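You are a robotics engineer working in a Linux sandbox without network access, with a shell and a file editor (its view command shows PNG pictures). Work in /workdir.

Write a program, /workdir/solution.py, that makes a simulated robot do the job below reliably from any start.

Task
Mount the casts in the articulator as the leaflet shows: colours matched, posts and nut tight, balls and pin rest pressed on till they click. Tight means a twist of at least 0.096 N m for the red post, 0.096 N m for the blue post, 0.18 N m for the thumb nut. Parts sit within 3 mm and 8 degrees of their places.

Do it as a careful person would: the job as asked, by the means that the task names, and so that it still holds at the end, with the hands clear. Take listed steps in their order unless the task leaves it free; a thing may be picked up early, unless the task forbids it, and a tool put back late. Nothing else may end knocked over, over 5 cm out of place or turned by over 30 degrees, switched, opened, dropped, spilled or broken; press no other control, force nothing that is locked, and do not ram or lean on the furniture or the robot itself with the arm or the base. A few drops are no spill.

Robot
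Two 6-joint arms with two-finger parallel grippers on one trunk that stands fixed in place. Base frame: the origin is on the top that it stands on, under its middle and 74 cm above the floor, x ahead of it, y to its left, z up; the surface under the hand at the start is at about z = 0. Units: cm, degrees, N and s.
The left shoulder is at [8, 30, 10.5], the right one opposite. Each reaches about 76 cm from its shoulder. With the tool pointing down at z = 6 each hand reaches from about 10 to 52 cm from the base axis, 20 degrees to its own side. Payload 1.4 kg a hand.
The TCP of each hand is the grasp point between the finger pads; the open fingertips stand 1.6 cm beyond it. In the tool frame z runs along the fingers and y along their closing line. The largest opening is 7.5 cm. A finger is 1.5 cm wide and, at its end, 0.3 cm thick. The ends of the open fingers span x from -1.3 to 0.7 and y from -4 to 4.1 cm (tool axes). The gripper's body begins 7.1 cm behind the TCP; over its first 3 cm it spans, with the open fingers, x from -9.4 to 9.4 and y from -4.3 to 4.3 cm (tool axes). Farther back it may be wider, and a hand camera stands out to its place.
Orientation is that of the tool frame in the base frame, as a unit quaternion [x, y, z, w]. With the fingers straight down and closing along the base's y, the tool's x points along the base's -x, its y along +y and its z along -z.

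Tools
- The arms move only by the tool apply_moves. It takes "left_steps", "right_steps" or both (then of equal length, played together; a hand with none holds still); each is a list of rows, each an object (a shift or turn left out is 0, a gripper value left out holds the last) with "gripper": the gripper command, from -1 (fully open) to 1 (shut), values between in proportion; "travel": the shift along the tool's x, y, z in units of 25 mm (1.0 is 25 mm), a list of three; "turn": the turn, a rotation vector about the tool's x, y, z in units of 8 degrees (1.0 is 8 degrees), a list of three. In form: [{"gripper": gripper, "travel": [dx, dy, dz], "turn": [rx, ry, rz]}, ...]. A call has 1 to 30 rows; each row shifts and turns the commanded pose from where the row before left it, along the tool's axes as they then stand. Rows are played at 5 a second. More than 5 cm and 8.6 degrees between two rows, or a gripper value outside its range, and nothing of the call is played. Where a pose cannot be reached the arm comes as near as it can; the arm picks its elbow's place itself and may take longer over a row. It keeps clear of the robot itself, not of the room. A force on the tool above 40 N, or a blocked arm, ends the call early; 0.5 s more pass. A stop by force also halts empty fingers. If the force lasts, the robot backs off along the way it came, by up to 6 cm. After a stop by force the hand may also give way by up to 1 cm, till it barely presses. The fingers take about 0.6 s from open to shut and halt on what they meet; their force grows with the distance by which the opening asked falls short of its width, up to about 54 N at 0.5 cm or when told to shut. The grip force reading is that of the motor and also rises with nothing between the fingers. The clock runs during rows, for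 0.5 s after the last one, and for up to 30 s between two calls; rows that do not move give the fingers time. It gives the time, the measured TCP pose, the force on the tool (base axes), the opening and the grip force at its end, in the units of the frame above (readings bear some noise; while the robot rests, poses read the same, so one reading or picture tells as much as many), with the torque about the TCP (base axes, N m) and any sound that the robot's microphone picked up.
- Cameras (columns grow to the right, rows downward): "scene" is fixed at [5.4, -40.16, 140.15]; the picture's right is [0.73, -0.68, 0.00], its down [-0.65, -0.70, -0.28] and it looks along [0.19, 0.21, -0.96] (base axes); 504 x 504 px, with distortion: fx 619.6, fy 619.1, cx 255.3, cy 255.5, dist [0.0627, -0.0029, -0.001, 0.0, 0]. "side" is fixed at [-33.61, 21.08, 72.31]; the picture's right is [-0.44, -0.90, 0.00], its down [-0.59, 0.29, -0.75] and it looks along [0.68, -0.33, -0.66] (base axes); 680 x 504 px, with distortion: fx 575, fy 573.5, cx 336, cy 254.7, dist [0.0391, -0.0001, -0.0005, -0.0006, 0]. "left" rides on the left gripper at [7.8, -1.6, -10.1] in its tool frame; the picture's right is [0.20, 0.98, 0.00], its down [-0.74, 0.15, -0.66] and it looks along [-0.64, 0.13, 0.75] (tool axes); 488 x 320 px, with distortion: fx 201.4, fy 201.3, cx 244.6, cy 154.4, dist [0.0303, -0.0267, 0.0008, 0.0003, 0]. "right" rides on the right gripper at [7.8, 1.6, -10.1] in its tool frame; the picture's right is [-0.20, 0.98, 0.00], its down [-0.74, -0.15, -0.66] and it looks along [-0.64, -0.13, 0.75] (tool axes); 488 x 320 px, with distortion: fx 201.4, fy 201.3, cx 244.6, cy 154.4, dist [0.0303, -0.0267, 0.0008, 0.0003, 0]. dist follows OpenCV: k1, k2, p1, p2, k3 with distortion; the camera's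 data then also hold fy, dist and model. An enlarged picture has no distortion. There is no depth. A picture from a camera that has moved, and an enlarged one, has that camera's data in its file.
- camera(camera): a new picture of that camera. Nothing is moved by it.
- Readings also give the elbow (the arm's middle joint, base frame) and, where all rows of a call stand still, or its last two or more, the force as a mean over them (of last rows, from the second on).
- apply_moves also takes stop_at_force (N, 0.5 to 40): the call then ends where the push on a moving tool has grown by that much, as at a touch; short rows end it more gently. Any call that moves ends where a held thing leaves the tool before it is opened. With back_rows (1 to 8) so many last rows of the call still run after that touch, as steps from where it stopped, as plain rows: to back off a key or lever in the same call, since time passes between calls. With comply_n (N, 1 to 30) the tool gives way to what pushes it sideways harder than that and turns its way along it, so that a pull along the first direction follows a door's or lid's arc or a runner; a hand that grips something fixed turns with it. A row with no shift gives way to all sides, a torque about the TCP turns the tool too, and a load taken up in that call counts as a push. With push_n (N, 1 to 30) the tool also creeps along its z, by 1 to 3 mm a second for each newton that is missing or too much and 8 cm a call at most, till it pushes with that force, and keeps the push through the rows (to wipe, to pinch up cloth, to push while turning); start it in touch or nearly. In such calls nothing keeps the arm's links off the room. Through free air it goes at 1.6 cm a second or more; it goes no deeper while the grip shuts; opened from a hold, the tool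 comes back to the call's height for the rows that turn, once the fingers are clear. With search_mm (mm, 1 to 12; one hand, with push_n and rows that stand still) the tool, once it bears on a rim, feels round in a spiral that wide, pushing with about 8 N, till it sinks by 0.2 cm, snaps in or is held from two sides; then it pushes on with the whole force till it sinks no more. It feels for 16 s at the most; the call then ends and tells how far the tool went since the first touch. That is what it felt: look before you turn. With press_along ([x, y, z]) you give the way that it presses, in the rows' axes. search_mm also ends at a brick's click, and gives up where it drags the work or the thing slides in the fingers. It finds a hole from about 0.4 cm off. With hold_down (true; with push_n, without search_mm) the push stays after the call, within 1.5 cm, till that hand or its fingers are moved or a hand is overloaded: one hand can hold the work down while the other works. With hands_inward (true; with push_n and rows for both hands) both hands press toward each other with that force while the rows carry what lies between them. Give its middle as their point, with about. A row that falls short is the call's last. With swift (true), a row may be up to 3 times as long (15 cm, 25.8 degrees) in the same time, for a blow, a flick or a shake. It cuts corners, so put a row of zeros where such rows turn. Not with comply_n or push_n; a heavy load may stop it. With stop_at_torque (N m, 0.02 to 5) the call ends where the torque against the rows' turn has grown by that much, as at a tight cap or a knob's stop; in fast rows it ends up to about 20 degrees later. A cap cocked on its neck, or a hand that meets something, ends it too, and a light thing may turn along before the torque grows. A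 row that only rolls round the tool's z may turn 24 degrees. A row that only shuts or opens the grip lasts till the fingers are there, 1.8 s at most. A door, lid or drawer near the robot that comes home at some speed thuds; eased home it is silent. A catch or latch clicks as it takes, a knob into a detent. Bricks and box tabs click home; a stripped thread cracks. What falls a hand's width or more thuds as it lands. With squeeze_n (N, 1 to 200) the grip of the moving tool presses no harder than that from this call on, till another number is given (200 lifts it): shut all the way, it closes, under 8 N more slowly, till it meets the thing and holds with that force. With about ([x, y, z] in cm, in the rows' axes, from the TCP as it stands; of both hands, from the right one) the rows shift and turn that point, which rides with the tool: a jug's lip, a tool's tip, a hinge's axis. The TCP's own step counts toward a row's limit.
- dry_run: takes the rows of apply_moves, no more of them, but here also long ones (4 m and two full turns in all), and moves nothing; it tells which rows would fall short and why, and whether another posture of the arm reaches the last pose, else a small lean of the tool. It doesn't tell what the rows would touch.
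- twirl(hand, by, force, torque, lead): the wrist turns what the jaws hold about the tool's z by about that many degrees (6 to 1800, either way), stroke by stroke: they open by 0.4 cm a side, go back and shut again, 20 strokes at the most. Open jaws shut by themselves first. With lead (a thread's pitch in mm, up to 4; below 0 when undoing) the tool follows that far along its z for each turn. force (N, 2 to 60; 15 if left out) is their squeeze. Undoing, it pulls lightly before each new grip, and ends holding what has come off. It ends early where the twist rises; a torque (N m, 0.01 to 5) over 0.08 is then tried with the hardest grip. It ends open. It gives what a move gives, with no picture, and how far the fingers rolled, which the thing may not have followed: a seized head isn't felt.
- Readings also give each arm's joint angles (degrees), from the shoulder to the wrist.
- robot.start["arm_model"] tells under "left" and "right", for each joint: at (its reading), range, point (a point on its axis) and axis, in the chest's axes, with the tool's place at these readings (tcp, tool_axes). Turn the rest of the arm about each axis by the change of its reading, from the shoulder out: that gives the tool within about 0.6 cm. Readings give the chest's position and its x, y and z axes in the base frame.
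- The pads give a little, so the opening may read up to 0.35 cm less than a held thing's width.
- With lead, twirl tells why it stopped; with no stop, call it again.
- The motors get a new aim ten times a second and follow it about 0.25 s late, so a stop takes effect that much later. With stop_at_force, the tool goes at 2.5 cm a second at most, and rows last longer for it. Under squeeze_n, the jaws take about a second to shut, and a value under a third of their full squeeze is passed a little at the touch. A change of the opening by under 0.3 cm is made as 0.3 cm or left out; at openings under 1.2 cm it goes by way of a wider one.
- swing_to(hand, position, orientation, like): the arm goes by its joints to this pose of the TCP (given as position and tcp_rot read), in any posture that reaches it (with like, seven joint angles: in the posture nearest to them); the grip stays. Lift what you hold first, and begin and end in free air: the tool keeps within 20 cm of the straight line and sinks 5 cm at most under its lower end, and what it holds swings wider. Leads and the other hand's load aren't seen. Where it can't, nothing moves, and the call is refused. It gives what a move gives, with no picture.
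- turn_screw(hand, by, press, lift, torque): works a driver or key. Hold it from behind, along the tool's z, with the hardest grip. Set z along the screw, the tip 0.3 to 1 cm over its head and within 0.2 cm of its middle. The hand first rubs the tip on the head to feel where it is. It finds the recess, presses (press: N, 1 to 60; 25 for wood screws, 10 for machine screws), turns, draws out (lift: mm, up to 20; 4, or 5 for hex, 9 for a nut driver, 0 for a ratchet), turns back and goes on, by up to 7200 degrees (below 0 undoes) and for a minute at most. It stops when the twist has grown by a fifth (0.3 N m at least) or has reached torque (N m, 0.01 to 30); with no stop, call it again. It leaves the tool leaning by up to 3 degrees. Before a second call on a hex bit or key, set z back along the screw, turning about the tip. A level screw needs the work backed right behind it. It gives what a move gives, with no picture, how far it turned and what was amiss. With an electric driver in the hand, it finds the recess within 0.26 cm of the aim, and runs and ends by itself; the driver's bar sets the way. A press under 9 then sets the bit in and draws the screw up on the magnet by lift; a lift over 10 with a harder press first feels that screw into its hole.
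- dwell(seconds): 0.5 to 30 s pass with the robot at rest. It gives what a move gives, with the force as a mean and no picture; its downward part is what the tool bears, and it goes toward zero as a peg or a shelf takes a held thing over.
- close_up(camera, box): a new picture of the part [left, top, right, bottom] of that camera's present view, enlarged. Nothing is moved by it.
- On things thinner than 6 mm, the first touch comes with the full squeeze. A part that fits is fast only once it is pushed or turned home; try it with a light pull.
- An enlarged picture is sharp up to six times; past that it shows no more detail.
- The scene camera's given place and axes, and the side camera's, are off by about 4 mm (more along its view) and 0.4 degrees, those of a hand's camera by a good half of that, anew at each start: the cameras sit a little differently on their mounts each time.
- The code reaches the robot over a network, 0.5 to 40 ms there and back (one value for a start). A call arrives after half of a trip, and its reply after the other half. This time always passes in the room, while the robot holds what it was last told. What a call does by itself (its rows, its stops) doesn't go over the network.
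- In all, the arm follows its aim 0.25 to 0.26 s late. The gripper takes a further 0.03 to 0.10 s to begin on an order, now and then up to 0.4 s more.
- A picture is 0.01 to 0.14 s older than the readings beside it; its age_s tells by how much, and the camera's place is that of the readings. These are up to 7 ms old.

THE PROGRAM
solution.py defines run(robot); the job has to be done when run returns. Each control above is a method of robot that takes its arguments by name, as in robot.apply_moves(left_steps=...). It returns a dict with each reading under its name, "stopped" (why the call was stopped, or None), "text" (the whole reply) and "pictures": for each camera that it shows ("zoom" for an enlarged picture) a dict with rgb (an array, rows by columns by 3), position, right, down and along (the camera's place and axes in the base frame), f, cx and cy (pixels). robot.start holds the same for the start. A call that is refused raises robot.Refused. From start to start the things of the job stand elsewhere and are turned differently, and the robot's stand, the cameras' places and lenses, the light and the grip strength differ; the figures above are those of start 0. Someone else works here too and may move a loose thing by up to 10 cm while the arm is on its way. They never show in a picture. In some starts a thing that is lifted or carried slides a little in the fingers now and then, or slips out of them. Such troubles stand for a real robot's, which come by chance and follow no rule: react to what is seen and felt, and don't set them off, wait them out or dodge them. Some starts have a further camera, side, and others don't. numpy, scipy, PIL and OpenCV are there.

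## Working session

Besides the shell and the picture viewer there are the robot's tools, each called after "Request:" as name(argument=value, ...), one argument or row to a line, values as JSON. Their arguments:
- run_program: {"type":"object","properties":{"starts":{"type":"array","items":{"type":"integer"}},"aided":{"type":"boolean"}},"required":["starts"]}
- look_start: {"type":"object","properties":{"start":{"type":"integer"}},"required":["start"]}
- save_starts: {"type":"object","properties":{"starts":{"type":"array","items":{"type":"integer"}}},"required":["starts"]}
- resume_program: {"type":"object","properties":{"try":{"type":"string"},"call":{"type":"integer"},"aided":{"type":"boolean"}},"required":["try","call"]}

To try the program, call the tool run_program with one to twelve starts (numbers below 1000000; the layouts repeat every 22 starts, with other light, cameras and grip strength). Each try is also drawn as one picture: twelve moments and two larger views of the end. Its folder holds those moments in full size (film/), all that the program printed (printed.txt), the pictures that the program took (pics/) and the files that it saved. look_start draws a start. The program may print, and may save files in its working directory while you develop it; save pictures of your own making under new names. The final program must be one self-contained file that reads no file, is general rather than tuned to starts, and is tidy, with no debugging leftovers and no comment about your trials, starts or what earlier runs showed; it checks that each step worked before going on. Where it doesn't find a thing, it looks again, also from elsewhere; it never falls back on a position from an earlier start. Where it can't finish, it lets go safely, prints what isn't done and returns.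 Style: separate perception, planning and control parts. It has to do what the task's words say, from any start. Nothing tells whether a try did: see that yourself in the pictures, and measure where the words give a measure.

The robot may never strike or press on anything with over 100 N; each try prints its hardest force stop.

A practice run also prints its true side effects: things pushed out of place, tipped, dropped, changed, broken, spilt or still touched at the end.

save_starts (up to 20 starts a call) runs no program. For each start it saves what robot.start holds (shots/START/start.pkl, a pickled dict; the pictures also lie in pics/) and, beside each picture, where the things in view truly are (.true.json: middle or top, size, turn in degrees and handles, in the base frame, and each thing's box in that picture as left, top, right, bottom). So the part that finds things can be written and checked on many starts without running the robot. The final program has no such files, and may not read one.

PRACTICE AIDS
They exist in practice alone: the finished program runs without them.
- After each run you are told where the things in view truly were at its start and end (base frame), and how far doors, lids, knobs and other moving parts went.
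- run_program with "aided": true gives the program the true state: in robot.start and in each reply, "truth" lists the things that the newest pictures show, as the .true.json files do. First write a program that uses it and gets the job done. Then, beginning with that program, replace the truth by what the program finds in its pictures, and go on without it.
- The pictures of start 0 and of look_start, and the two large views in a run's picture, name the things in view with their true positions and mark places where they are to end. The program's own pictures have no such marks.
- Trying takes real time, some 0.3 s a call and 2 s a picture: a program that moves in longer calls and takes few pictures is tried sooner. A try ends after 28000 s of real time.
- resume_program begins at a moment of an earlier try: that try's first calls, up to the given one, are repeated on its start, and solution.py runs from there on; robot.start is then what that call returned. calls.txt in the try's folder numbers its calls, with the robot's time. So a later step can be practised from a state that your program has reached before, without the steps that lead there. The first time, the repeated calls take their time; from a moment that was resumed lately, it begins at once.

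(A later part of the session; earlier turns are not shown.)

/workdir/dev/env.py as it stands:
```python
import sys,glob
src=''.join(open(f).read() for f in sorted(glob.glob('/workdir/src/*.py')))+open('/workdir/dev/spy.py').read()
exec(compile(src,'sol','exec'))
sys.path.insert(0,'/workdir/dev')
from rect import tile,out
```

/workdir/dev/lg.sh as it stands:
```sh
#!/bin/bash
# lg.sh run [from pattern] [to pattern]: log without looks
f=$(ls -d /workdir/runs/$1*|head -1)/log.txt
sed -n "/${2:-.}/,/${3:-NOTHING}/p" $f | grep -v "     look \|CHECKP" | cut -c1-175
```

Request:
resume_program(
  try="021_start16",
  call=457,
  aided=true,
)

```text
start 16: the program crashed; ended at 646 s after 112 calls; force stops 0; side effects: wj upper cast is still touched; picture: runs/022_start16/film.png
truly, at the start (base frame, cm): articulator base middle [19.6, -3.1, 1.4], turned 102.0 degrees; cross beam middle [31.6, 15.5, 0.5], turned -85.0 degrees; green mounting plate middle [21.0, -18.6, 0.8], turned 132.0 degrees; lower cast middle [20.6, -29.6, 1.9], turned -117.0 degrees; wax bite middle [29.7, -41.5, 0.5], turned 132.0 degrees; upper cast middle [40.8, -10.6, 2.2], turned -45.0 degrees; orange mounting plate middle [41.9, -21.2, 1.5], turned 17.0 degrees; upper arm middle [44.2, 20.0, 0.8], turned -110.0 degrees; incisal pin middle [23.9, 11.1, 7.0], turned -99.0 degrees; red post middle [25.6, 21.3, 5.2], turned -99.0 degrees; red hinge ball middle [33.8, -31.8, 0.9], turned 81.0 degrees; blue post middle [24.8, 16.1, 5.2], turned -99.0 degrees; blue hinge ball middle [39.2, 6.5, 0.9], turned -116.0 degrees; pin rest middle [36.3, 42.5, 0.6], turned -133.0 degrees; thumb nut middle [40.2, -44.1, 0.8], turned -70.0 degrees; parts board middle [24.8, 16.1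, 2.1], turned -99.0 degrees
truly, at the end (base frame, cm): articulator base middle [19.6, -3.1, 1.4], turned 102.0 degrees; cross beam middle [13.2, -4.4, 8.8], turned -78.0 degrees; green mounting plate middle [18.9, -3.2, 2.3], turned 101.0 degrees; lower cast middle [19.0, -3.2, 4.4], turned 101.0 degrees; wax bite middle [18.6, -3.2, 6.4], turned 101.0 degrees; upper cast middle [19.0, -2.7, 8.9], turned 101.0 degrees; orange mounting plate middle [41.9, -21.2, 1.5], turned 17.0 degrees; upper arm middle [44.2, 20.0, 0.8], turned -110.0 degrees; incisal pin middle [24.0, 10.8, 7.0], turned -99.0 degrees; red post middle [14.4, -9.8, 5.9], turned -40.0 degrees; red hinge ball middle [14.4, -9.8, 10.6], turned -78.0 degrees; blue post middle [12.1, 1.0, 5.9], turned 170.0 degrees; blue hinge ball middle [12.1, 1.0, 10.6], turned -31.0 degrees; pin rest middle [25.6, -1.8, 2.1], turned 151.0 degrees; thumb nut middle [40.2, -44.1, 0.8], turned -70.0 degrees; parts board middle [24.8, 16.1, 2.1], turned -99.0 degrees
Traceback (most recent call last):
  File "solution.py", line 1918, in run
    steps(J,range(9,13))
    ~~~~~^^^^^^^^^^^^^^^
  File "solution.py", line 1911, in steps
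    s=STEPS[k]; J.mount(s); checkpoint(J,f'm{k}')
                ~~~~~~~^^^
  File "solution.py", line 1879, in g
    try: r=f(self,*a,**k)
           ~^^^^^^^^^^^^^
  File "solution.py", line 1724, in mount
    self.carry_leg(step, leg, k == 0, k == len(legs) - 1)
    ~~~~~~~~~~~~~~^^^^^^^^^^^^^^^^^^^^^^^^^^^^^^^^^^^^^^^
  File "solution.py", line 1716, in carry_leg
    self.lower(arm, step, goal)
    ~~~~~~~~~~^^^^^^^^^^^^^^^^^
  File "solution.py", line 1879, in g
    try: r=f(self,*a,**k)
           ~^^^^^^^^^^^^^
  File "solution.py", line 1689, in lower
    raise Trouble(f"the {name} does not go on")
sol.Trouble: the upper cast does not go on
```

```bash
cd /workdir; dev/lg.sh 022; grep "look" runs/022_start16/log.txt | head -70
```

```text
[457 575s] mount upper cast
[457 575s]    plan [leg(right grip(tilt -10) [18.92 -3.22  6.43] c2.6)]
[457 575s] |take right upper cast grip(tilt -10) 1.50
[457 575s] ||reach_for right upper cast grip(tilt -10) 1.50
[464 581s]    grip miss [-0.   -0.08  0.02  0.17  0.01 -0.03] q [ 29.  29.  87.  61. 101.  73.]
[464 581s]   truth upper cast [40.8, -10.6, 2.2] yaw -45.0 tilt 0 [0.0, 4.3] belief [ 40.64 -10.51   2.12] yaw -44.7 tilt 0.0
[465 583s]    fingers 5.67 19.4 {'squeeze_n': 20.0}
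[467 584s]    in hand [-0.06  0.06 -0.03 -0.88  0.48 -1.05]
[467 584s] |lower right upper cast .
[471 591s] ||line_up right upper cast [wax bite lower cast] . 1.00
[494 602s]    lined [ 0.   -0.03  1.03 -0.07  0.01 -0.  ] q [ 66.   4. 102.  63.  85. -35.]
[494 602s]    = upper cast: true xy [ 0.32 -0.1 ] z [7.1, 11.6] yaw -1 tilt 1 | belief [ 0.02 -0.02  1.03] yaw -0.0 tilt 0.1
[495 604s]    glide: miss [-0.02  0.1   0.33] F [1.  1.3 3.3] (6.6, 2)
[497 605s]    glide: miss [0.01 0.13 0.36] F [-0.9 -0.3  2.8] (6.6, 2)
[499 606s]    glide: miss [-0.01  0.21  0.39] F [-0.1  1.8  3.7] (6.6, 2)
[501 608s]    glide: miss [-0.04  0.28  0.39] F [0.1 1.  2.9] (6.6, 2)
[503 609s]    glide: miss [-0.11  0.25  0.39] F [1.  5.3 4.9] (6.6, 2)
[505 610s]    glide: miss [-0.04  0.19  0.36] F [-0.2 -0.4  2.4] (6.6, 2)
[507 611s]    glide: miss [0.07 0.26 0.4 ] F [0.9 2.7 4.3] (6.6, 2)
[509 612s]    glide: miss [-0.03  0.3   0.36] F [-3.  -2.1  0.8] (6.5, 3)
[510 612s] ||line_up right upper cast [wax bite lower cast] . 1.00
[519 616s]    lined [ 0.    0.08  1.04  0.15  0.08 -0.11] q [ 66.   5. 102.  64.  86. -35.]
[519 616s]    = upper cast: true xy [ 0.34 -0.  ] z [7.1, 11.5] yaw -2 tilt 1 | belief [0.02 0.08 1.04] yaw -0.1 tilt 0.2
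[520 618s]    glide: miss [-0.03  0.07  0.33] F [0.  1.8 3.5] (6.6, 2)
[522 619s]    glide: miss [-0.03  0.05  0.35] F [-0.7 -0.4  2.1] (6.6, 2)
[524 620s]    glide: miss [-0.04  0.1   0.39] F [ 0.3 -0.3  3.1] (6.6, 2)
[526 621s]    glide: miss [-0.03  0.14  0.37] F [-0.7 -1.1 -0.2] (6.6, 2)
[528 622s]    glide: miss [-0.11  0.14  0.36] F [-1.9  0.4  1.9] (6.6, 2)
[530 624s]    glide: miss [-0.02  0.15  0.42] F [0.6 0.6 1.5] (6.6, 2)
[532 625s]    glide: miss [-0.01  0.24  0.38] F [1.4 1.8 4.3] (6.6, 2)
[534 626s]    glide: miss [-0.03  0.05  0.21] F [0.3 4.  2.4] (6.4, 2)
[536 627s]    glide: miss [-0.08 -0.12  0.59] F [0.9 0.7 6. ] (6.4, 2)
[538 629s]    glide: miss [-0.02 -0.14  0.48] F [0.3 1.8 5. ] (6.4, 2)
[540 630s]    glide: miss [-0.04 -0.14  0.48] F [-0.4  0.8  4.9] (6.4, 1)
[542 631s]    glide: miss [-0.03 -0.15  0.49] F [1.2 2.7 5.8] (6.4, 1)
[544 632s]    glide: miss [-0.08 -0.17  0.49] F [0.6 0.4 5.6] (6.4, 1)
[546 633s]    glide: miss [ 0.02 -0.12  0.51] F [1.5 2.1 5.9] (6.4, 1)
[548 635s]    glide: miss [-0.04 -0.07  0.5 ] F [0.4 0.4 4.6] (6.4, 1)
[549 635s] ||line_up right upper cast [wax bite lower cast] . 1.00
[553 636s]    lined [-0.02  0.05  1.01 -0.21  0.14 -0.04] q [ 66.   4. 102.  64.  86. -34.]
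[553 636s]    = upper cast: true xy [ 0.34 -0.  ] z [7.1, 11.5] yaw -2 tilt 1 | belief [-0.01  0.05  1.  ] yaw -0.0 tilt 0.2
[554 638s]    glide: miss [0.01 0.12 0.31] F [-0.4 -0.1  2.1] (6.6, 2)
[556 639s]    glide: miss [-0.02  0.16  0.37] F [ 0.8 -1.4  1.2] (6.6, 2)
[558 640s]    glide: miss [0.04 0.24 0.4 ] F [-0.5  0.5  2.7] (6.6, 2)
[560 642s]    glide: miss [0.05 0.23 0.4 ] F [-0.7  1.2  3.2] (6.6, 2)
[562 643s]    glide: miss [-0.08  0.24  0.37] F [-2.  -5.4 -0.8] (6.6, 2)
[564 644s]    glide: miss [0.02 0.24 0.4 ] F [-1.4 -4.6 -0.7] (6.6, 2)
[566 645s]    glide: miss [0.13 0.3  0.39] F [0.5 0.2 1.6] (6.6, 2)
[568 646s]    glide: miss [0.1  0.31 0.36] F [-1.6 -0.7  1. ] (6.6, 2)
[569 646s] ||TROUBLE in lower the upper cast does not go on
[569 646s] |TROUBLE in mount the upper cast does not go on
[459 578s]     look r upper cast m0.45 l59 d0.15
[461 579s]     look r upper cast m0.26 l74 d0.09
[464 581s]     look r upper cast m0.35 l74 d0.11
[467 584s]     look r upper cast m0.49 l68 d0.14
[469 589s]     look r lower cast m0.49 l15 d0.08 | upper cast m0.49 l91 d0.03 | wax bite m0.68 l29 d0.16 | base m0.80 l40 d0.05
[471 591s]     look r lower cast m0.51 l15 d0.07 | upper cast m0.49 l72 d0.01 | wax bite m0.60 l23 d0.06 | base m0.72 l30 d0.08
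[475 594s]     look r lower cast m0.52 l15 d0.05 | upper cast m0.49 l72 d0.00 | wax bite m0.60 l23 d0.05 | base m0.72 l30 d0.05
[476 594s]     look s base m0.77 l52 d0.00 | lower cast m0.00 l0 d0.00 | upper cast m0.00 l0 d0.00 | wax bite m0.00 l0 d0.00
[480 596s]     look r lower cast m0.53 l15 d0.07 | upper cast m0.48 l72 d0.00 | wax bite m0.59 l23 d0.06 | base m0.74 l30 d0.08
[481 596s]     look s base m0.78 l52 d0.00 | lower cast m0.00 l0 d0.00 | upper cast m0.00 l0 d0.00 | wax bite m0.00 l0 d0.00
[483 597s]     look r lower cast m0.50 l16 d0.06 | upper cast m0.45 l72 d0.00 | wax bite m0.50 l23 d0.06 | base m0.73 l28 d0.07
[484 597s]     look s base m0.78 l52 d0.00 | lower cast m0.00 l0 d0.00 | upper cast m0.00 l0 d0.00 | wax bite m0.00 l0 d0.00
[488 600s]     look r lower cast m0.44 l19 d0.07 | upper cast m0.49 l73 d0.00 | wax bite m0.47 l22 d0.06 | base m0.76 l30 d0.08
[489 600s]     look s base m0.78 l52 d0.00 | lower cast m0.00 l0 d0.00 | upper cast m0.00 l0 d0.00 | wax bite m0.00 l0 d0.00
[493 602s]     look r lower cast m0.52 l16 d0.04 | upper cast m0.48 l73 d0.00 | wax bite m0.51 l23 d0.04 | base m0.72 l31 d0.04
[494 602s]     look s base m0.78 l52 d0.00 | lower cast m0.00 l0 d0.00 | upper cast m0.00 l0 d0.00 | wax bite m0.00 l0 d0.00
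[496 604s]     look r lower cast m0.47 l16 d0.06 | upper cast m0.46 l72 d0.00 | wax bite m0.33 l23 d0.06 | base m0.75 l27 d0.07
[498 605s]     look r lower cast m0.52 l16 d0.03 | upper cast m0.46 l71 d0.01 | wax bite m0.30 l23 d0.03 | base m0.74 l26 d0.04
[500 606s]     look r lower cast m0.50 l16 d0.02 | upper cast m0.47 l71 d0.01 | wax bite m0.34 l23 d0.02 | base m0.73 l26 d0.03
[502 608s]     look r lower cast m0.51 l16 d0.00 | upper cast m0.47 l71 d0.00 | wax bite m0.33 l23 d0.00 | base m0.74 l26 d0.00
[504 609s]     look r lower cast m0.48 l16 d0.04 | upper cast m0.47 l71 d0.00 | wax bite m0.41 l23 d0.04 | base m0.73 l26 d0.04
[506 610s]     look r lower cast m0.46 l16 d0.03 | upper cast m0.48 l71 d0.00 | wax bite m0.33 l23 d0.03 | base m0.74 l26 d0.04
[508 611s]     look r lower cast m0.50 l16 d0.02 | upper cast m0.47 l71 d0.00 | wax bite m0.28 l23 d0.02 | base m0.75 l26 d0.03
[510 612s]     look r lower cast m0.49 l17 d0.03 | upper cast m0.48 l71 d0.01 | wax bite m0.41 l22 d0.03 | base m0.76 l26 d0.03
[514 614s]     look r lower cast m0.44 l19 d0.10 | upper cast m0.49 l73 d0.00 | wax bite m0.32 l21 d0.10 | base m0.70 l32 d0.11
[515 614s]     look s base m0.78 l52 d0.00 | lower cast m0.00 l0 d0.00 | upper cast m0.00 l0 d0.00 | wax bite m0.00 l0 d0.00
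[518 616s]     look r lower cast m0.45 l17 d0.13 | upper cast m0.47 l73 d0.00 | wax bite m0.38 l23 d0.12 | base m0.72 l31 d0.14
[519 616s]     look s base m0.78 l52 d0.00 | lower cast m0.00 l0 d0.00 | upper cast m0.00 l0 d0.00 | wax bite m0.00 l0 d0.00
[521 618s]     look r lower cast m0.46 l17 d0.03 | upper cast m0.47 l72 d0.01 | wax bite m0.36 l22 d0.03 | base m0.74 l27 d0.04
[523 619s]     look r lower cast m0.42 l17 d0.02 | upper cast m0.47 l71 d0.01 | wax bite m0.35 l22 d0.03 | base m0.73 l27 d0.03
[525 620s]     look r lower cast m0.41 l17 d0.02 | upper cast m0.47 l72 d0.01 | wax bite m0.33 l22 d0.02 | base m0.74 l26 d0.02
[527 621s]     look r lower cast m0.47 l17 d0.03 | upper cast m0.48 l71 d0.00 | wax bite m0.32 l22 d0.03 | base m0.74 l26 d0.03
[529 622s]     look r lower cast m0.48 l17 d0.03 | upper cast m0.48 l72 d0.00 | wax bite m0.38 l21 d0.03 | base m0.71 l27 d0.04
[531 624s]     look r lower cast m0.43 l17 d0.10 | upper cast m0.48 l71 d0.00 | wax bite m0.32 l22 d0.09 | base m0.74 l27 d0.11
[533 625s]     look r lower cast m0.38 l16 d0.06 | upper cast m0.51 l71 d0.00 | wax bite m0.35 l25 d0.06 | base m0.71 l25 d0.07
[535 626s]     look r lower cast m0.42 l21 d0.03 | upper cast m0.51 l72 d0.01 | wax bite m0.31 l16 d0.03 | base m0.72 l30 d0.04
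[537 627s]     look r lower cast m0.32 l22 d0.08 | upper cast m0.51 l72 d0.00 | wax bite m0.28 l15 d0.08 | base m0.73 l31 d0.08
[539 629s]     look r lower cast m0.36 l22 d0.04 | upper cast m0.52 l72 d0.01 | wax bite m0.31 l15 d0.04 | base m0.74 l31 d0.04
[541 630s]     look r lower cast m0.36 l22 d0.04 | upper cast m0.52 l72 d0.00 | wax bite m0.37 l15 d0.04 | base m0.75 l32 d0.04
[543 631s]     look r lower cast m0.38 l22 d0.02 | upper cast m0.52 l72 d0.01 | wax bite m0.38 l15 d0.02 | base m0.74 l33 d0.02
[545 632s]     look r lower cast m0.35 l22 d0.07 | upper cast m0.53 l72 d0.00 | wax bite m0.33 l15 d0.06 | base m0.75 l32 d0.07
[547 633s]     look r lower cast m0.36 l22 d0.03 | upper cast m0.53 l72 d0.00 | wax bite m0.35 l15 d0.03 | base m0.75 l32 d0.03
[549 635s]     look r lower cast m0.35 l22 d0.01 | upper cast m0.53 l72 d0.00 | wax bite m0.33 l15 d0.01 | base m0.76 l32 d0.01
[552 636s]     look r lower cast m0.47 l17 d0.07 | upper cast m0.55 l72 d0.00 | wax bite m0.40 l25 d0.07 | base m0.70 l32 d0.07
[553 636s]     look s base m0.78 l52 d0.00 | lower cast m0.00 l0 d0.00 | upper cast m0.00 l0 d0.00 | wax bite m0.00 l0 d0.00
[555 638s]     look r lower cast m0.38 l16 d0.02 | upper cast m0.53 l71 d0.01 | wax bite m0.32 l24 d0.01 | base m0.74 l28 d0.02
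[557 639s]     look r lower cast m0.43 l16 d0.01 | upper cast m0.50 l71 d0.00 | wax bite m0.33 l25 d0.01 | base m0.74 l27 d0.01
[559 640s]     look r lower cast m0.34 l16 d0.03 | upper cast m0.50 l71 d0.01 | wax bite m0.36 l23 d0.03 | base m0.73 l27 d0.03
[561 642s]     look r lower cast m0.32 l16 d0.04 | upper cast m0.49 l71 d0.01 | wax bite m0.36 l23 d0.03 | base m0.74 l28 d0.04
[563 643s]     look r lower cast m0.36 l16 d0.03 | upper cast m0.49 l71 d0.01 | wax bite m0.36 l23 d0.03 | base m0.75 l27 d0.03
[565 644s]     look r lower cast m0.44 l16 d0.08 | upper cast m0.48 l71 d0.01 | wax bite m0.36 l23 d0.08 | base m0.74 l26 d0.09
[567 645s]     look r lower cast m0.45 l16 d0.05 | upper cast m0.46 l71 d0.00 | wax bite m0.36 l24 d0.05 | base m0.75 l26 d0.06
[569 646s]     look r lower cast m0.34 l17 d0.09 | upper cast m0.48 l71 d0.00 | wax bite m0.42 l22 d0.09 | base m0.74 l27 d0.10
```

```bash
cd /workdir; python3 dev/view.py 022_start16 459,461,464,467,469,493 2
```

```text
(no output)
```

View /workdir/pics/m1.png

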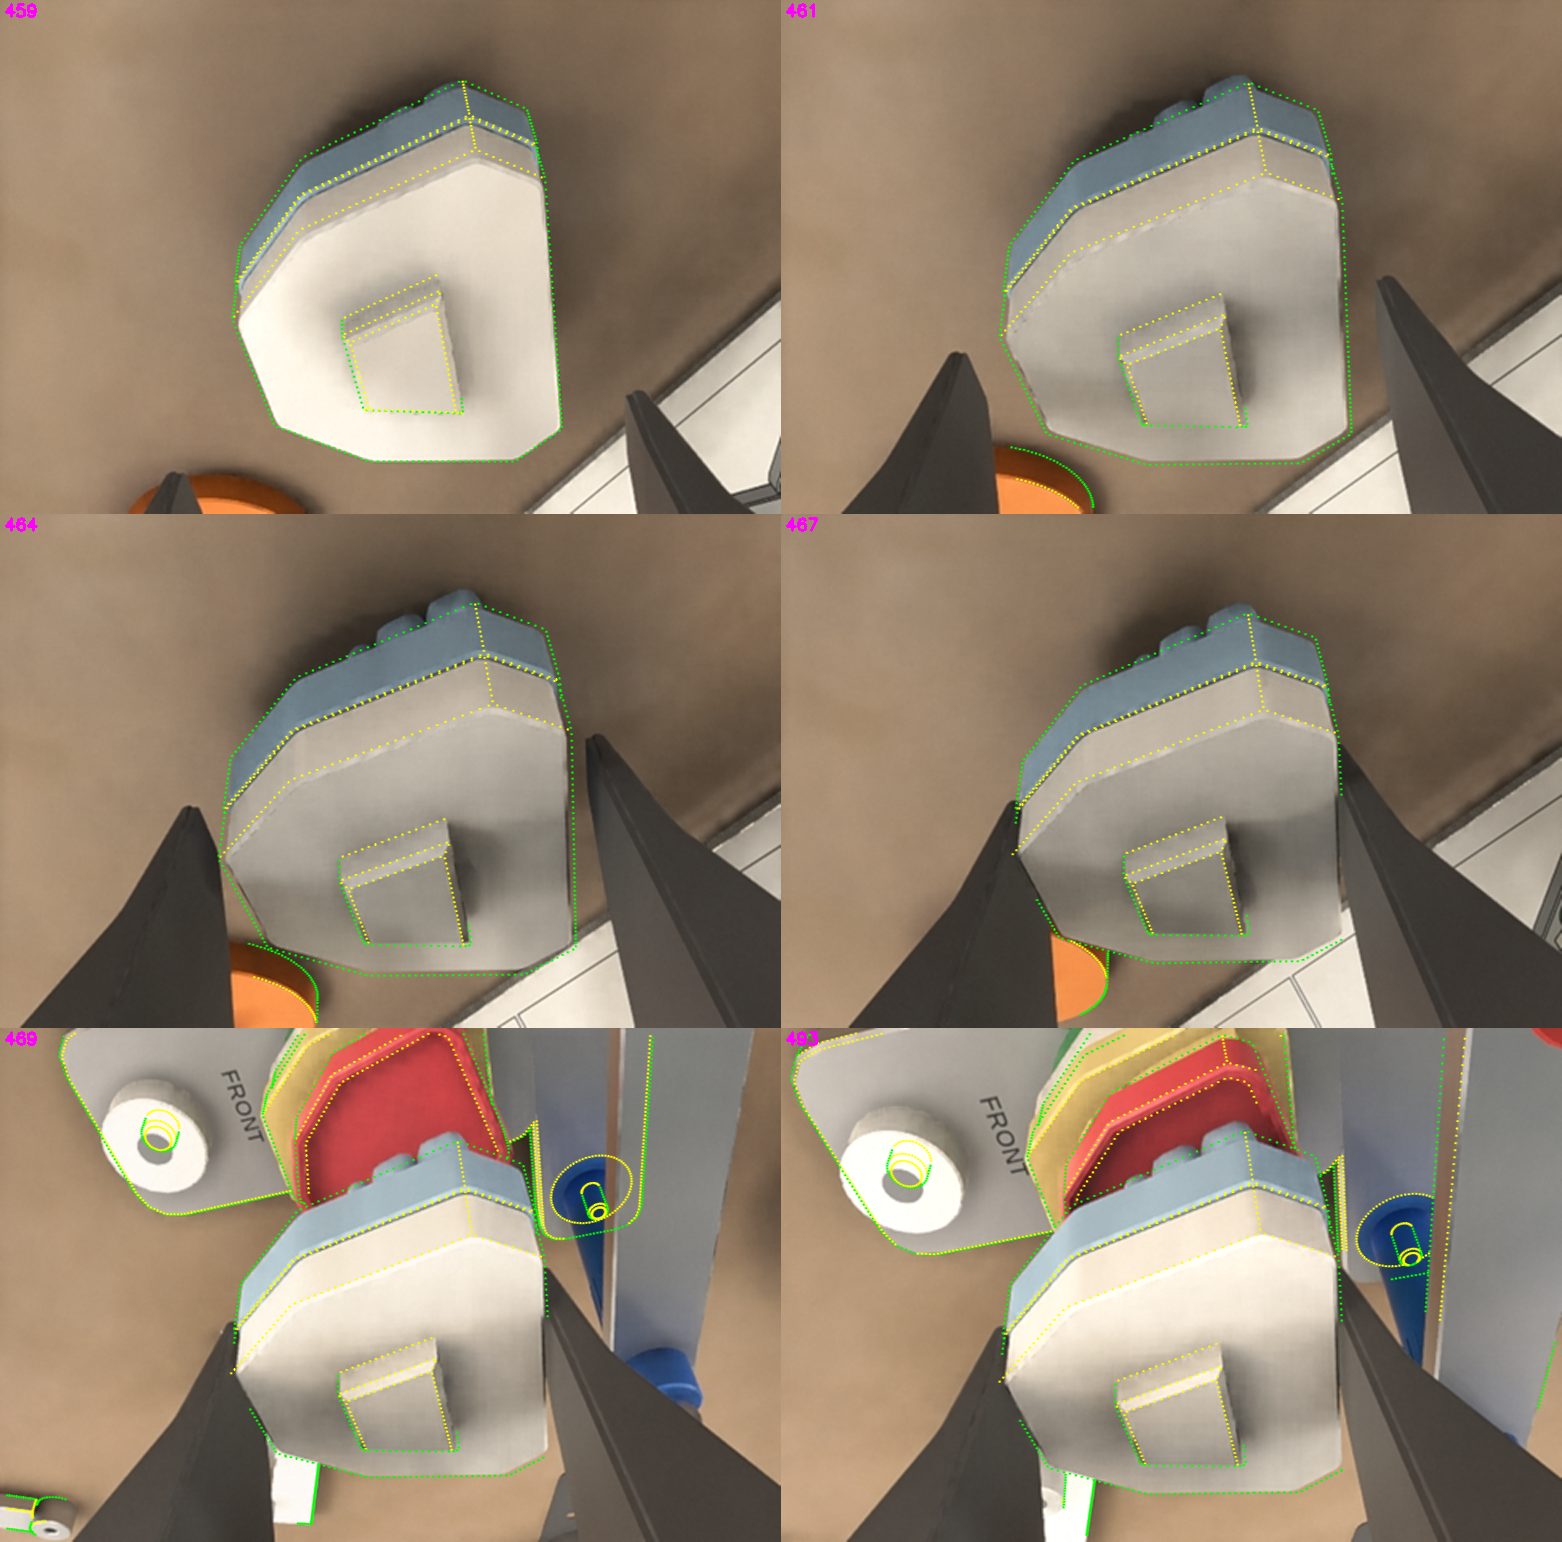

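```bash
cd /workdir; cat dev/fitdims.py dev/dims.py dev/mkobs2.py; ls -la dev/*.pkl *.pkl 2>/dev/null
```

```text
exec(open('env.py').read())
import json,os
from scipy.spatial import cKDTree
obs=pickle.load(open('obs.pkl','rb'))
if os.path.exists('dims.json'):
    for n,d in json.load(open('dims.json')).items(): D[n].update({k:v for k,v in d.items() if k in D[n]})
FIX=dict(base='sx sy',beam='hx',post='top',ball='r',rest='r',nut='r',green='r',orange='r',lower='y3 x2',upper='y3 x2 h2',wax='y5 x3',arm='cx1 ry',pin='top',board='l')
HS=hand(7.5)
def run(n,thr,sets={},fix=''):
    d=D[n]; d.update(sets); keys=[k for k in d if k not in (FIX[n]+' '+fix).split()]; d0=np.array([d[k] for k in keys])
    O=[o for o in obs if o['n']==n and o['m']>thr]; pics=[Picture(o['pic']) for o in O]
    for sp in (.08,.06,.05,.04,.03,.03,.02,.02,.015,.015,.015,.015):
        S=make(n,d); SS=[make(n,{**d,k:d[k]+1e-5}) for k in keys]
        A=np.eye(len(keys))/.15**2; b=A@(d0-np.array([d[k] for k in keys])); back=[]
        for o,pic in zip(O,pics):
            T=o['T']; ol=visible_outline(pic,S,T,[(HS,o['H'])] if o['H'] is not None else [])
            if len(ol.points)<10: back.append(None); continue
            scale=pic.focal/point(T,S.centre)[2]; s=max(.7,sp*scale)
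            miss,slope,trust=edge_terms(pic,ol,edge_candidates(pic,ol,3*s,1.0),T,s)
            eye=inverse(T)[:3,3]; P0=S.outline(eye)[0]; idx=cKDTree(P0).query(ol.points)[1]
            Jd=[]
            for S2 in SS:
                P1=S2.outline(eye)[0]; dp=(P1[idx] if len(P1)==len(P0) else P1[cKDTree(P1).query(ol.points)[1]])-P0[idx]
                dp[norm(dp)>1e-3]=0
                Jd.append((slope[:,:3]*dp).sum(1)/1e-5)
            Jd=np.array(Jd).T; w=trust*ol.weights/(10*s*s)
            Hp=(slope.T*w)@slope+np.diag([1]*3+[2000]*3); Hx=(slope.T*w)@Jd; gp=(slope.T*w)@miss
            K=np.linalg.solve(Hp,np.c_[Hx,gp]); A+=(Jd.T*w)@Jd-Hx.T@K[:,:-1]; b+=(Jd.T*w)@miss-Hx.T@K[:,-1]; back.append(K)
            o['m2']=trust@ol.weights/ol.weights.sum()/.8
        x=np.linalg.solve(A,b)*1.3
        for k,v in zip(keys,x): d[k]=d[k]+v if not(k in('ch','sc','pc','kc','cr','br') and n!='ball' or k=='ch') else max(.01,d[k]+v)
        for o,K in zip(O,back):
            if K is not None: o['T']=o['T']@nudge(K[:,-1]*1.3-K[:,:-1]@x)
    sd=np.sqrt(np.linalg.inv(A).diagonal())
    print(n,len(O),'m',round(np.mean([o['m2'] for o in O]),2),' '.join(f'{k}={d[k]:.3f}'+('?' if s>.01 else '') for k,s in zip(keys,sd)))
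    for o in O: o['m']=o['m2']
def save():
    json.dump(D,open('dims.json','w')); pickle.dump(obs,open('obs.pkl','wb'))
def show(n,idx,up=2,cols=2):
    O=[o for o in obs if o['n']==n]; S=make(n)
    return [draw(Picture(O[i]['pic']),[(S,O[i]['T'])],[(HS,O[i]['H'])] if O[i]['H'] is not None else [],up) for i in idx]
if __name__=='__main__' and len(sys.argv)>1:
    for n in D: run(n,.5)
    save()
D=dict(
 base=dict(h=1.2,ch=.1,bw=7.4,by0=4.0,by1=7.4,br=.7,tw=3.2,ty0=-8.9,ty1=4.5,tr=1.1,sx=5.5,sy=5.7,sr=.3,sh=2.7,sc=.06,disc=1.3,py=-6.8,pr=.5,ph=1.9,pc=.12,kb=1.3,kf=.85,ky1=1.0,ky0=-.85,kh=.6,kc=.15),
 beam=dict(l=6.8,w=1.1,r=.45,h=1.0,ch=.06,hx=5.5,hr=.55),
 post=dict(r=.9,h=6.8,ch=.05,pr=.42,top=8.8,pc=.12),
 ball=dict(r=.9,h=1.4,ch=.08,br=.65,bz=1.95,hr=.55),
 rest=dict(r=1.5,h=1.2,ch=.05,dr=.5),
 nut=dict(r=1.4,h=1.6,ch=.05,hr=.42),
 green=dict(r=2.8,h=1.0,ch=.05,kb=1.3,kf=.85,ky1=1.0,ky0=-.85,kh=.6,kc=.15,tw=.4,ty1=-1.75,ty0=-2.45),
 orange=dict(r=2.8,h=1.0,ch=.05,sr=.3,sh=3.0,sc=.06,tw=.4,ty1=-1.75,ty0=-2.45),
 lower=dict(x0=1.35,y0=-3.3,x1=2.8,y1=-1.6,x2=3.35,y2=1.4,x3=2.65,y3=2.4,h1=1.1,h2=2.2,ch=.08,i=.1),
 upper=dict(x0=1.35,y0=-3.3,x1=2.8,y1=-1.6,x2=3.35,y2=1.4,x3=2.65,y3=2.4,h0=1.5,h1=2.6,h2=3.7,ch=.08,i=.1,kb=1.3,kf=.85,ky1=1.0,ky0=-.85,kh=.6,kc=.15),
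 wax=dict(y0=-2.9,x1=1.55,y1=-2.55,x2=2.8,y2=-1.3,x3=3.3,y3=1.15,x4=2.95,y4=1.5,y5=2.35,h=1.05,rim=.25),
 arm=dict(bh=1.5,bz=.5,w=1.2,y0=-5.7,y1=4.5,h=1.0,z0=0.,by0=4.5,by1=6.9,bx=4.2,cx0=4.2,cx1=6.8,cy0=4.4,cy1=7.0,chh=1.6,cr=.2,ry=-6.8,rr=1.1,rh=1.6,hr=.42,rhr=.4),
 pin=dict(r=.25,hr=.7,hz=9.9,top=11.6,ch=.08),
 board=dict(l=7.5,w=2.4,h=.8,tx=5.1,tr=1.1,th=4.2,hr=.45),
)
def key(d,z,c): return prism(mirrored((d['kf'],d['ky0']),(d['kb'],d['ky1'])),z,z+d['kh'],c,top=d['kc'])
def tri(d): return Mark(mirrored((0,d['ty0']),(d['tw'],d['ty1'])),d['h'],'white')
def cast(d): return mirrored(*[(d[f'x{i}'],d[f'y{i}']) for i in range(4)])
def make(n,d=None,colour='red'):
    d=d or D[n]
    if n=='base':
        return Shape([prism(rectangle(-d['bw'],d['bw'],d['by0'],d['by1'],d['br']),.3,d['h'],'grey',d['ch'],.1),
          prism(rectangle(-d['tw'],d['tw'],d['ty0'],d['ty1'],d['tr']),.3,d['h'],'grey',d['ch'],.1),key(d,d['h'],'grey'),
          prism(circle(d['pr'],0,d['py']),d['h'],d['ph'],'grey',d['pc'])]+[prism(circle(d['sr'],s*d['sx'],d['sy']),d['h'],d['sh'],'grey',d['sc']) for s in(-1,1)],
          [Mark(circle(d['disc'],s*d['sx'],d['sy']),d['h'],c) for s,c in((-1,'red'),(1,'blue'))])
    if n=='beam': return Shape([prism(rectangle(-d['l'],d['l'],-d['w'],d['w'],d['r']),0,d['h'],'grey',d['ch'])],[Mark(circle(d['hr'],s*d['hx']),d['h'],'black') for s in(-1,1)])
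    if n=='post': return Shape([prism(circle(d['r']),0,d['h'],colour,d['ch']),prism(circle(d['pr']),d['h'],d['top'],'grey',d['pc'])])
    if n=='ball': return Shape([prism(circle(d['r']),0,d['h'],colour,d['ch'],d['ch'])],[Mark(circle(d['hr']),0,colour,-1)],(np.array([0,0,d['bz']]),d['br']))
    if n=='rest': return Shape([prism(circle(d['r']),0,d['h'],'white',d['ch'])],[Mark(circle(d['dr']),d['h'],'grey')])
    if n=='nut': return Shape([prism(circle(d['r']),0,d['h'],'black',d['ch'])],[Mark(circle(d['hr']),d['h'],'black')])
    if n=='green': return Shape([prism(circle(d['r']),0,d['h'],'green',d['ch']),key(d,d['h'],'green')],[tri(d)])
    if n=='orange': return Shape([prism(circle(d['r']),0,d['h'],'orange',d['ch']),prism(circle(d['sr']),d['h'],d['sh'],'grey',d['sc'])],[tri(d)])
    if n=='lower':
        return Shape([prism(inset(cast(d),d['i']),0,d['h1'],'white'),prism(cast(d),d['h1'],d['h2'],'yellow',d['ch']),prism(TEETH,d['h2']-.01,3.75,'yellow',drawn=False)])
    if n=='upper':
        return Shape([prism(TEETH,-.05,d['h0']+.01,'slate',drawn=False),prism(cast(d),d['h0'],d['h1'],'slate'),prism(inset(cast(d),d['i']),d['h1'],d['h2'],'white',d['ch']),key(d,d['h2'],'white')])
    if n=='wax':
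        o=mirrored((0,d['y0']),*[(d[f'x{i}'],d[f'y{i}']) for i in range(1,5)],(0,d['y5']))
        return Shape([prism(o,0,d['h'],'pink')],[Mark(inset(o,d['rim']),d['h'],'pink')])
    if n=='arm':
        return Shape([prism(rectangle(-d['w'],d['w'],d['y0'],d['by0']),d['z0'],d['h'],'grey'),prism(rectangle(-d['cx0'],d['cx0'],d['by0'],d['by1']),d['bz'],d['bh'],'grey'),
           prism(circle(d['rr'],0,d['ry']),0,d['rh'],'grey')]+[prism(rectangle(*sorted((s*d['cx0'],s*d['cx1'])),d['cy0'],d['cy1'],d['cr']),0,d['chh'],'black') for s in(-1,1)],
           [Mark(circle(d['hr']),d['h'],'black'),Mark(circle(d['rhr'],0,d['ry']),d['rh'],'black')])
    if n=='pin': return Shape([prism(circle(d['r']),0,d['hz'],'grey'),prism(circle(d['hr']),d['hz'],d['top'],'grey',d['ch'])])
    if n=='board': return Shape([prism(rectangle(-d['l'],d['l'],-d['w'],d['w']),0,d['h'],'white'),prism(circle(d['tr'],d['tx']),d['h'],d['th'],'white')],[Mark(circle(d['hr'],d['tx']),d['th'],'grey')])
TEETH=mirrored((.8,-2.1),(2.0,-1.2),(2.7,.2),(3.1,1.7),(2.8,2.2))
NAMES={'articulator base':'base','cross beam':'beam','green mounting plate':'green','lower cast':'lower','wax bite':'wax','upper cast':'upper','orange mounting plate':'orange','upper arm':'arm','incisal pin':'pin','red post':'post','blue post':'post','red hinge ball':'ball','blue hinge ball':'ball','pin rest':'rest','thumb nut':'nut','parts board':'board'}
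def truth_pose(t,shape):
    R=rot(t['yaw']*DEG*Z)
    if t['tilt']>45: R=R@rot(90*DEG*Y)
    return pose(np.array(t['centre'])-R@shape.centre,R)
exec(open('env.py').read())
import json
D.update(json.load(open('dims.json')))
SH={n:make(n) for n in D}
rng=np.random.default_rng(0)
def multi(pic,shape,T,cov,others,n):
    best=None; L=np.linalg.cholesky(cov+1e-12*np.eye(6))
    for i in range(n):
        f=fit_shapes(pic,[shape],[T@nudge(L@rng.normal(size=6)*.8*(i>0))],cov,others)[0]
        if best is None or f.match>best.match: best=f
        if best.match>.72: break
    return best
data=[]
for run in sys.argv[1:]:
  E=np.eye(4)
  for i,e in enumerate(load(run)):
    t=[t for t in e['truth'] if t['name']=='articulator base']
    if t: W=truth_pose(t[0],SH['base'])
    pic=Picture(e['pic']); Tr=tcp(e['read'],e['cam']); M=inverse(Tr)@pic.read_pose
    C=inverse(Tr@E@M); T=C@W
    A=adjoint(inverse(W)@Tr); cov=A@np.diag([.6]*3+[3*DEG]*3)**2@A.T
    H=[(hand(7.5),inverse(M))]
    f=multi(pic,SH['base'],T,cov,H,15)
    f=fit_shapes(pic,[SH['base']],[f.pose],np.diag([.1]*3+[1*DEG]*3)**2,H,search=False)[0]
    if f.match>.6: E=inverse(Tr)@W@inverse(f.pose)@inverse(M)
    data.append(dict(run=run,h=e['cam'],n='base',T=f.pose,I=f.information,W=W,Tr=Tr,M=M,q=jq(e['read'],e['cam'])*DEG,m=f.match,i=i))
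  print(run,np.round([d['m'] for d in data if d['run']==run],2))
pickle.dump(data,open('cal2.pkl','wb'))
-rw-r--r-- 1 agent agent     86250 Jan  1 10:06 dev/cal1.pkl
-rw-r--r-- 1 agent agent    307042 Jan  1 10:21 dev/cal2.pkl
-rw-r--r-- 1 agent agent 156716988 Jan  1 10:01 dev/obs.pkl
```

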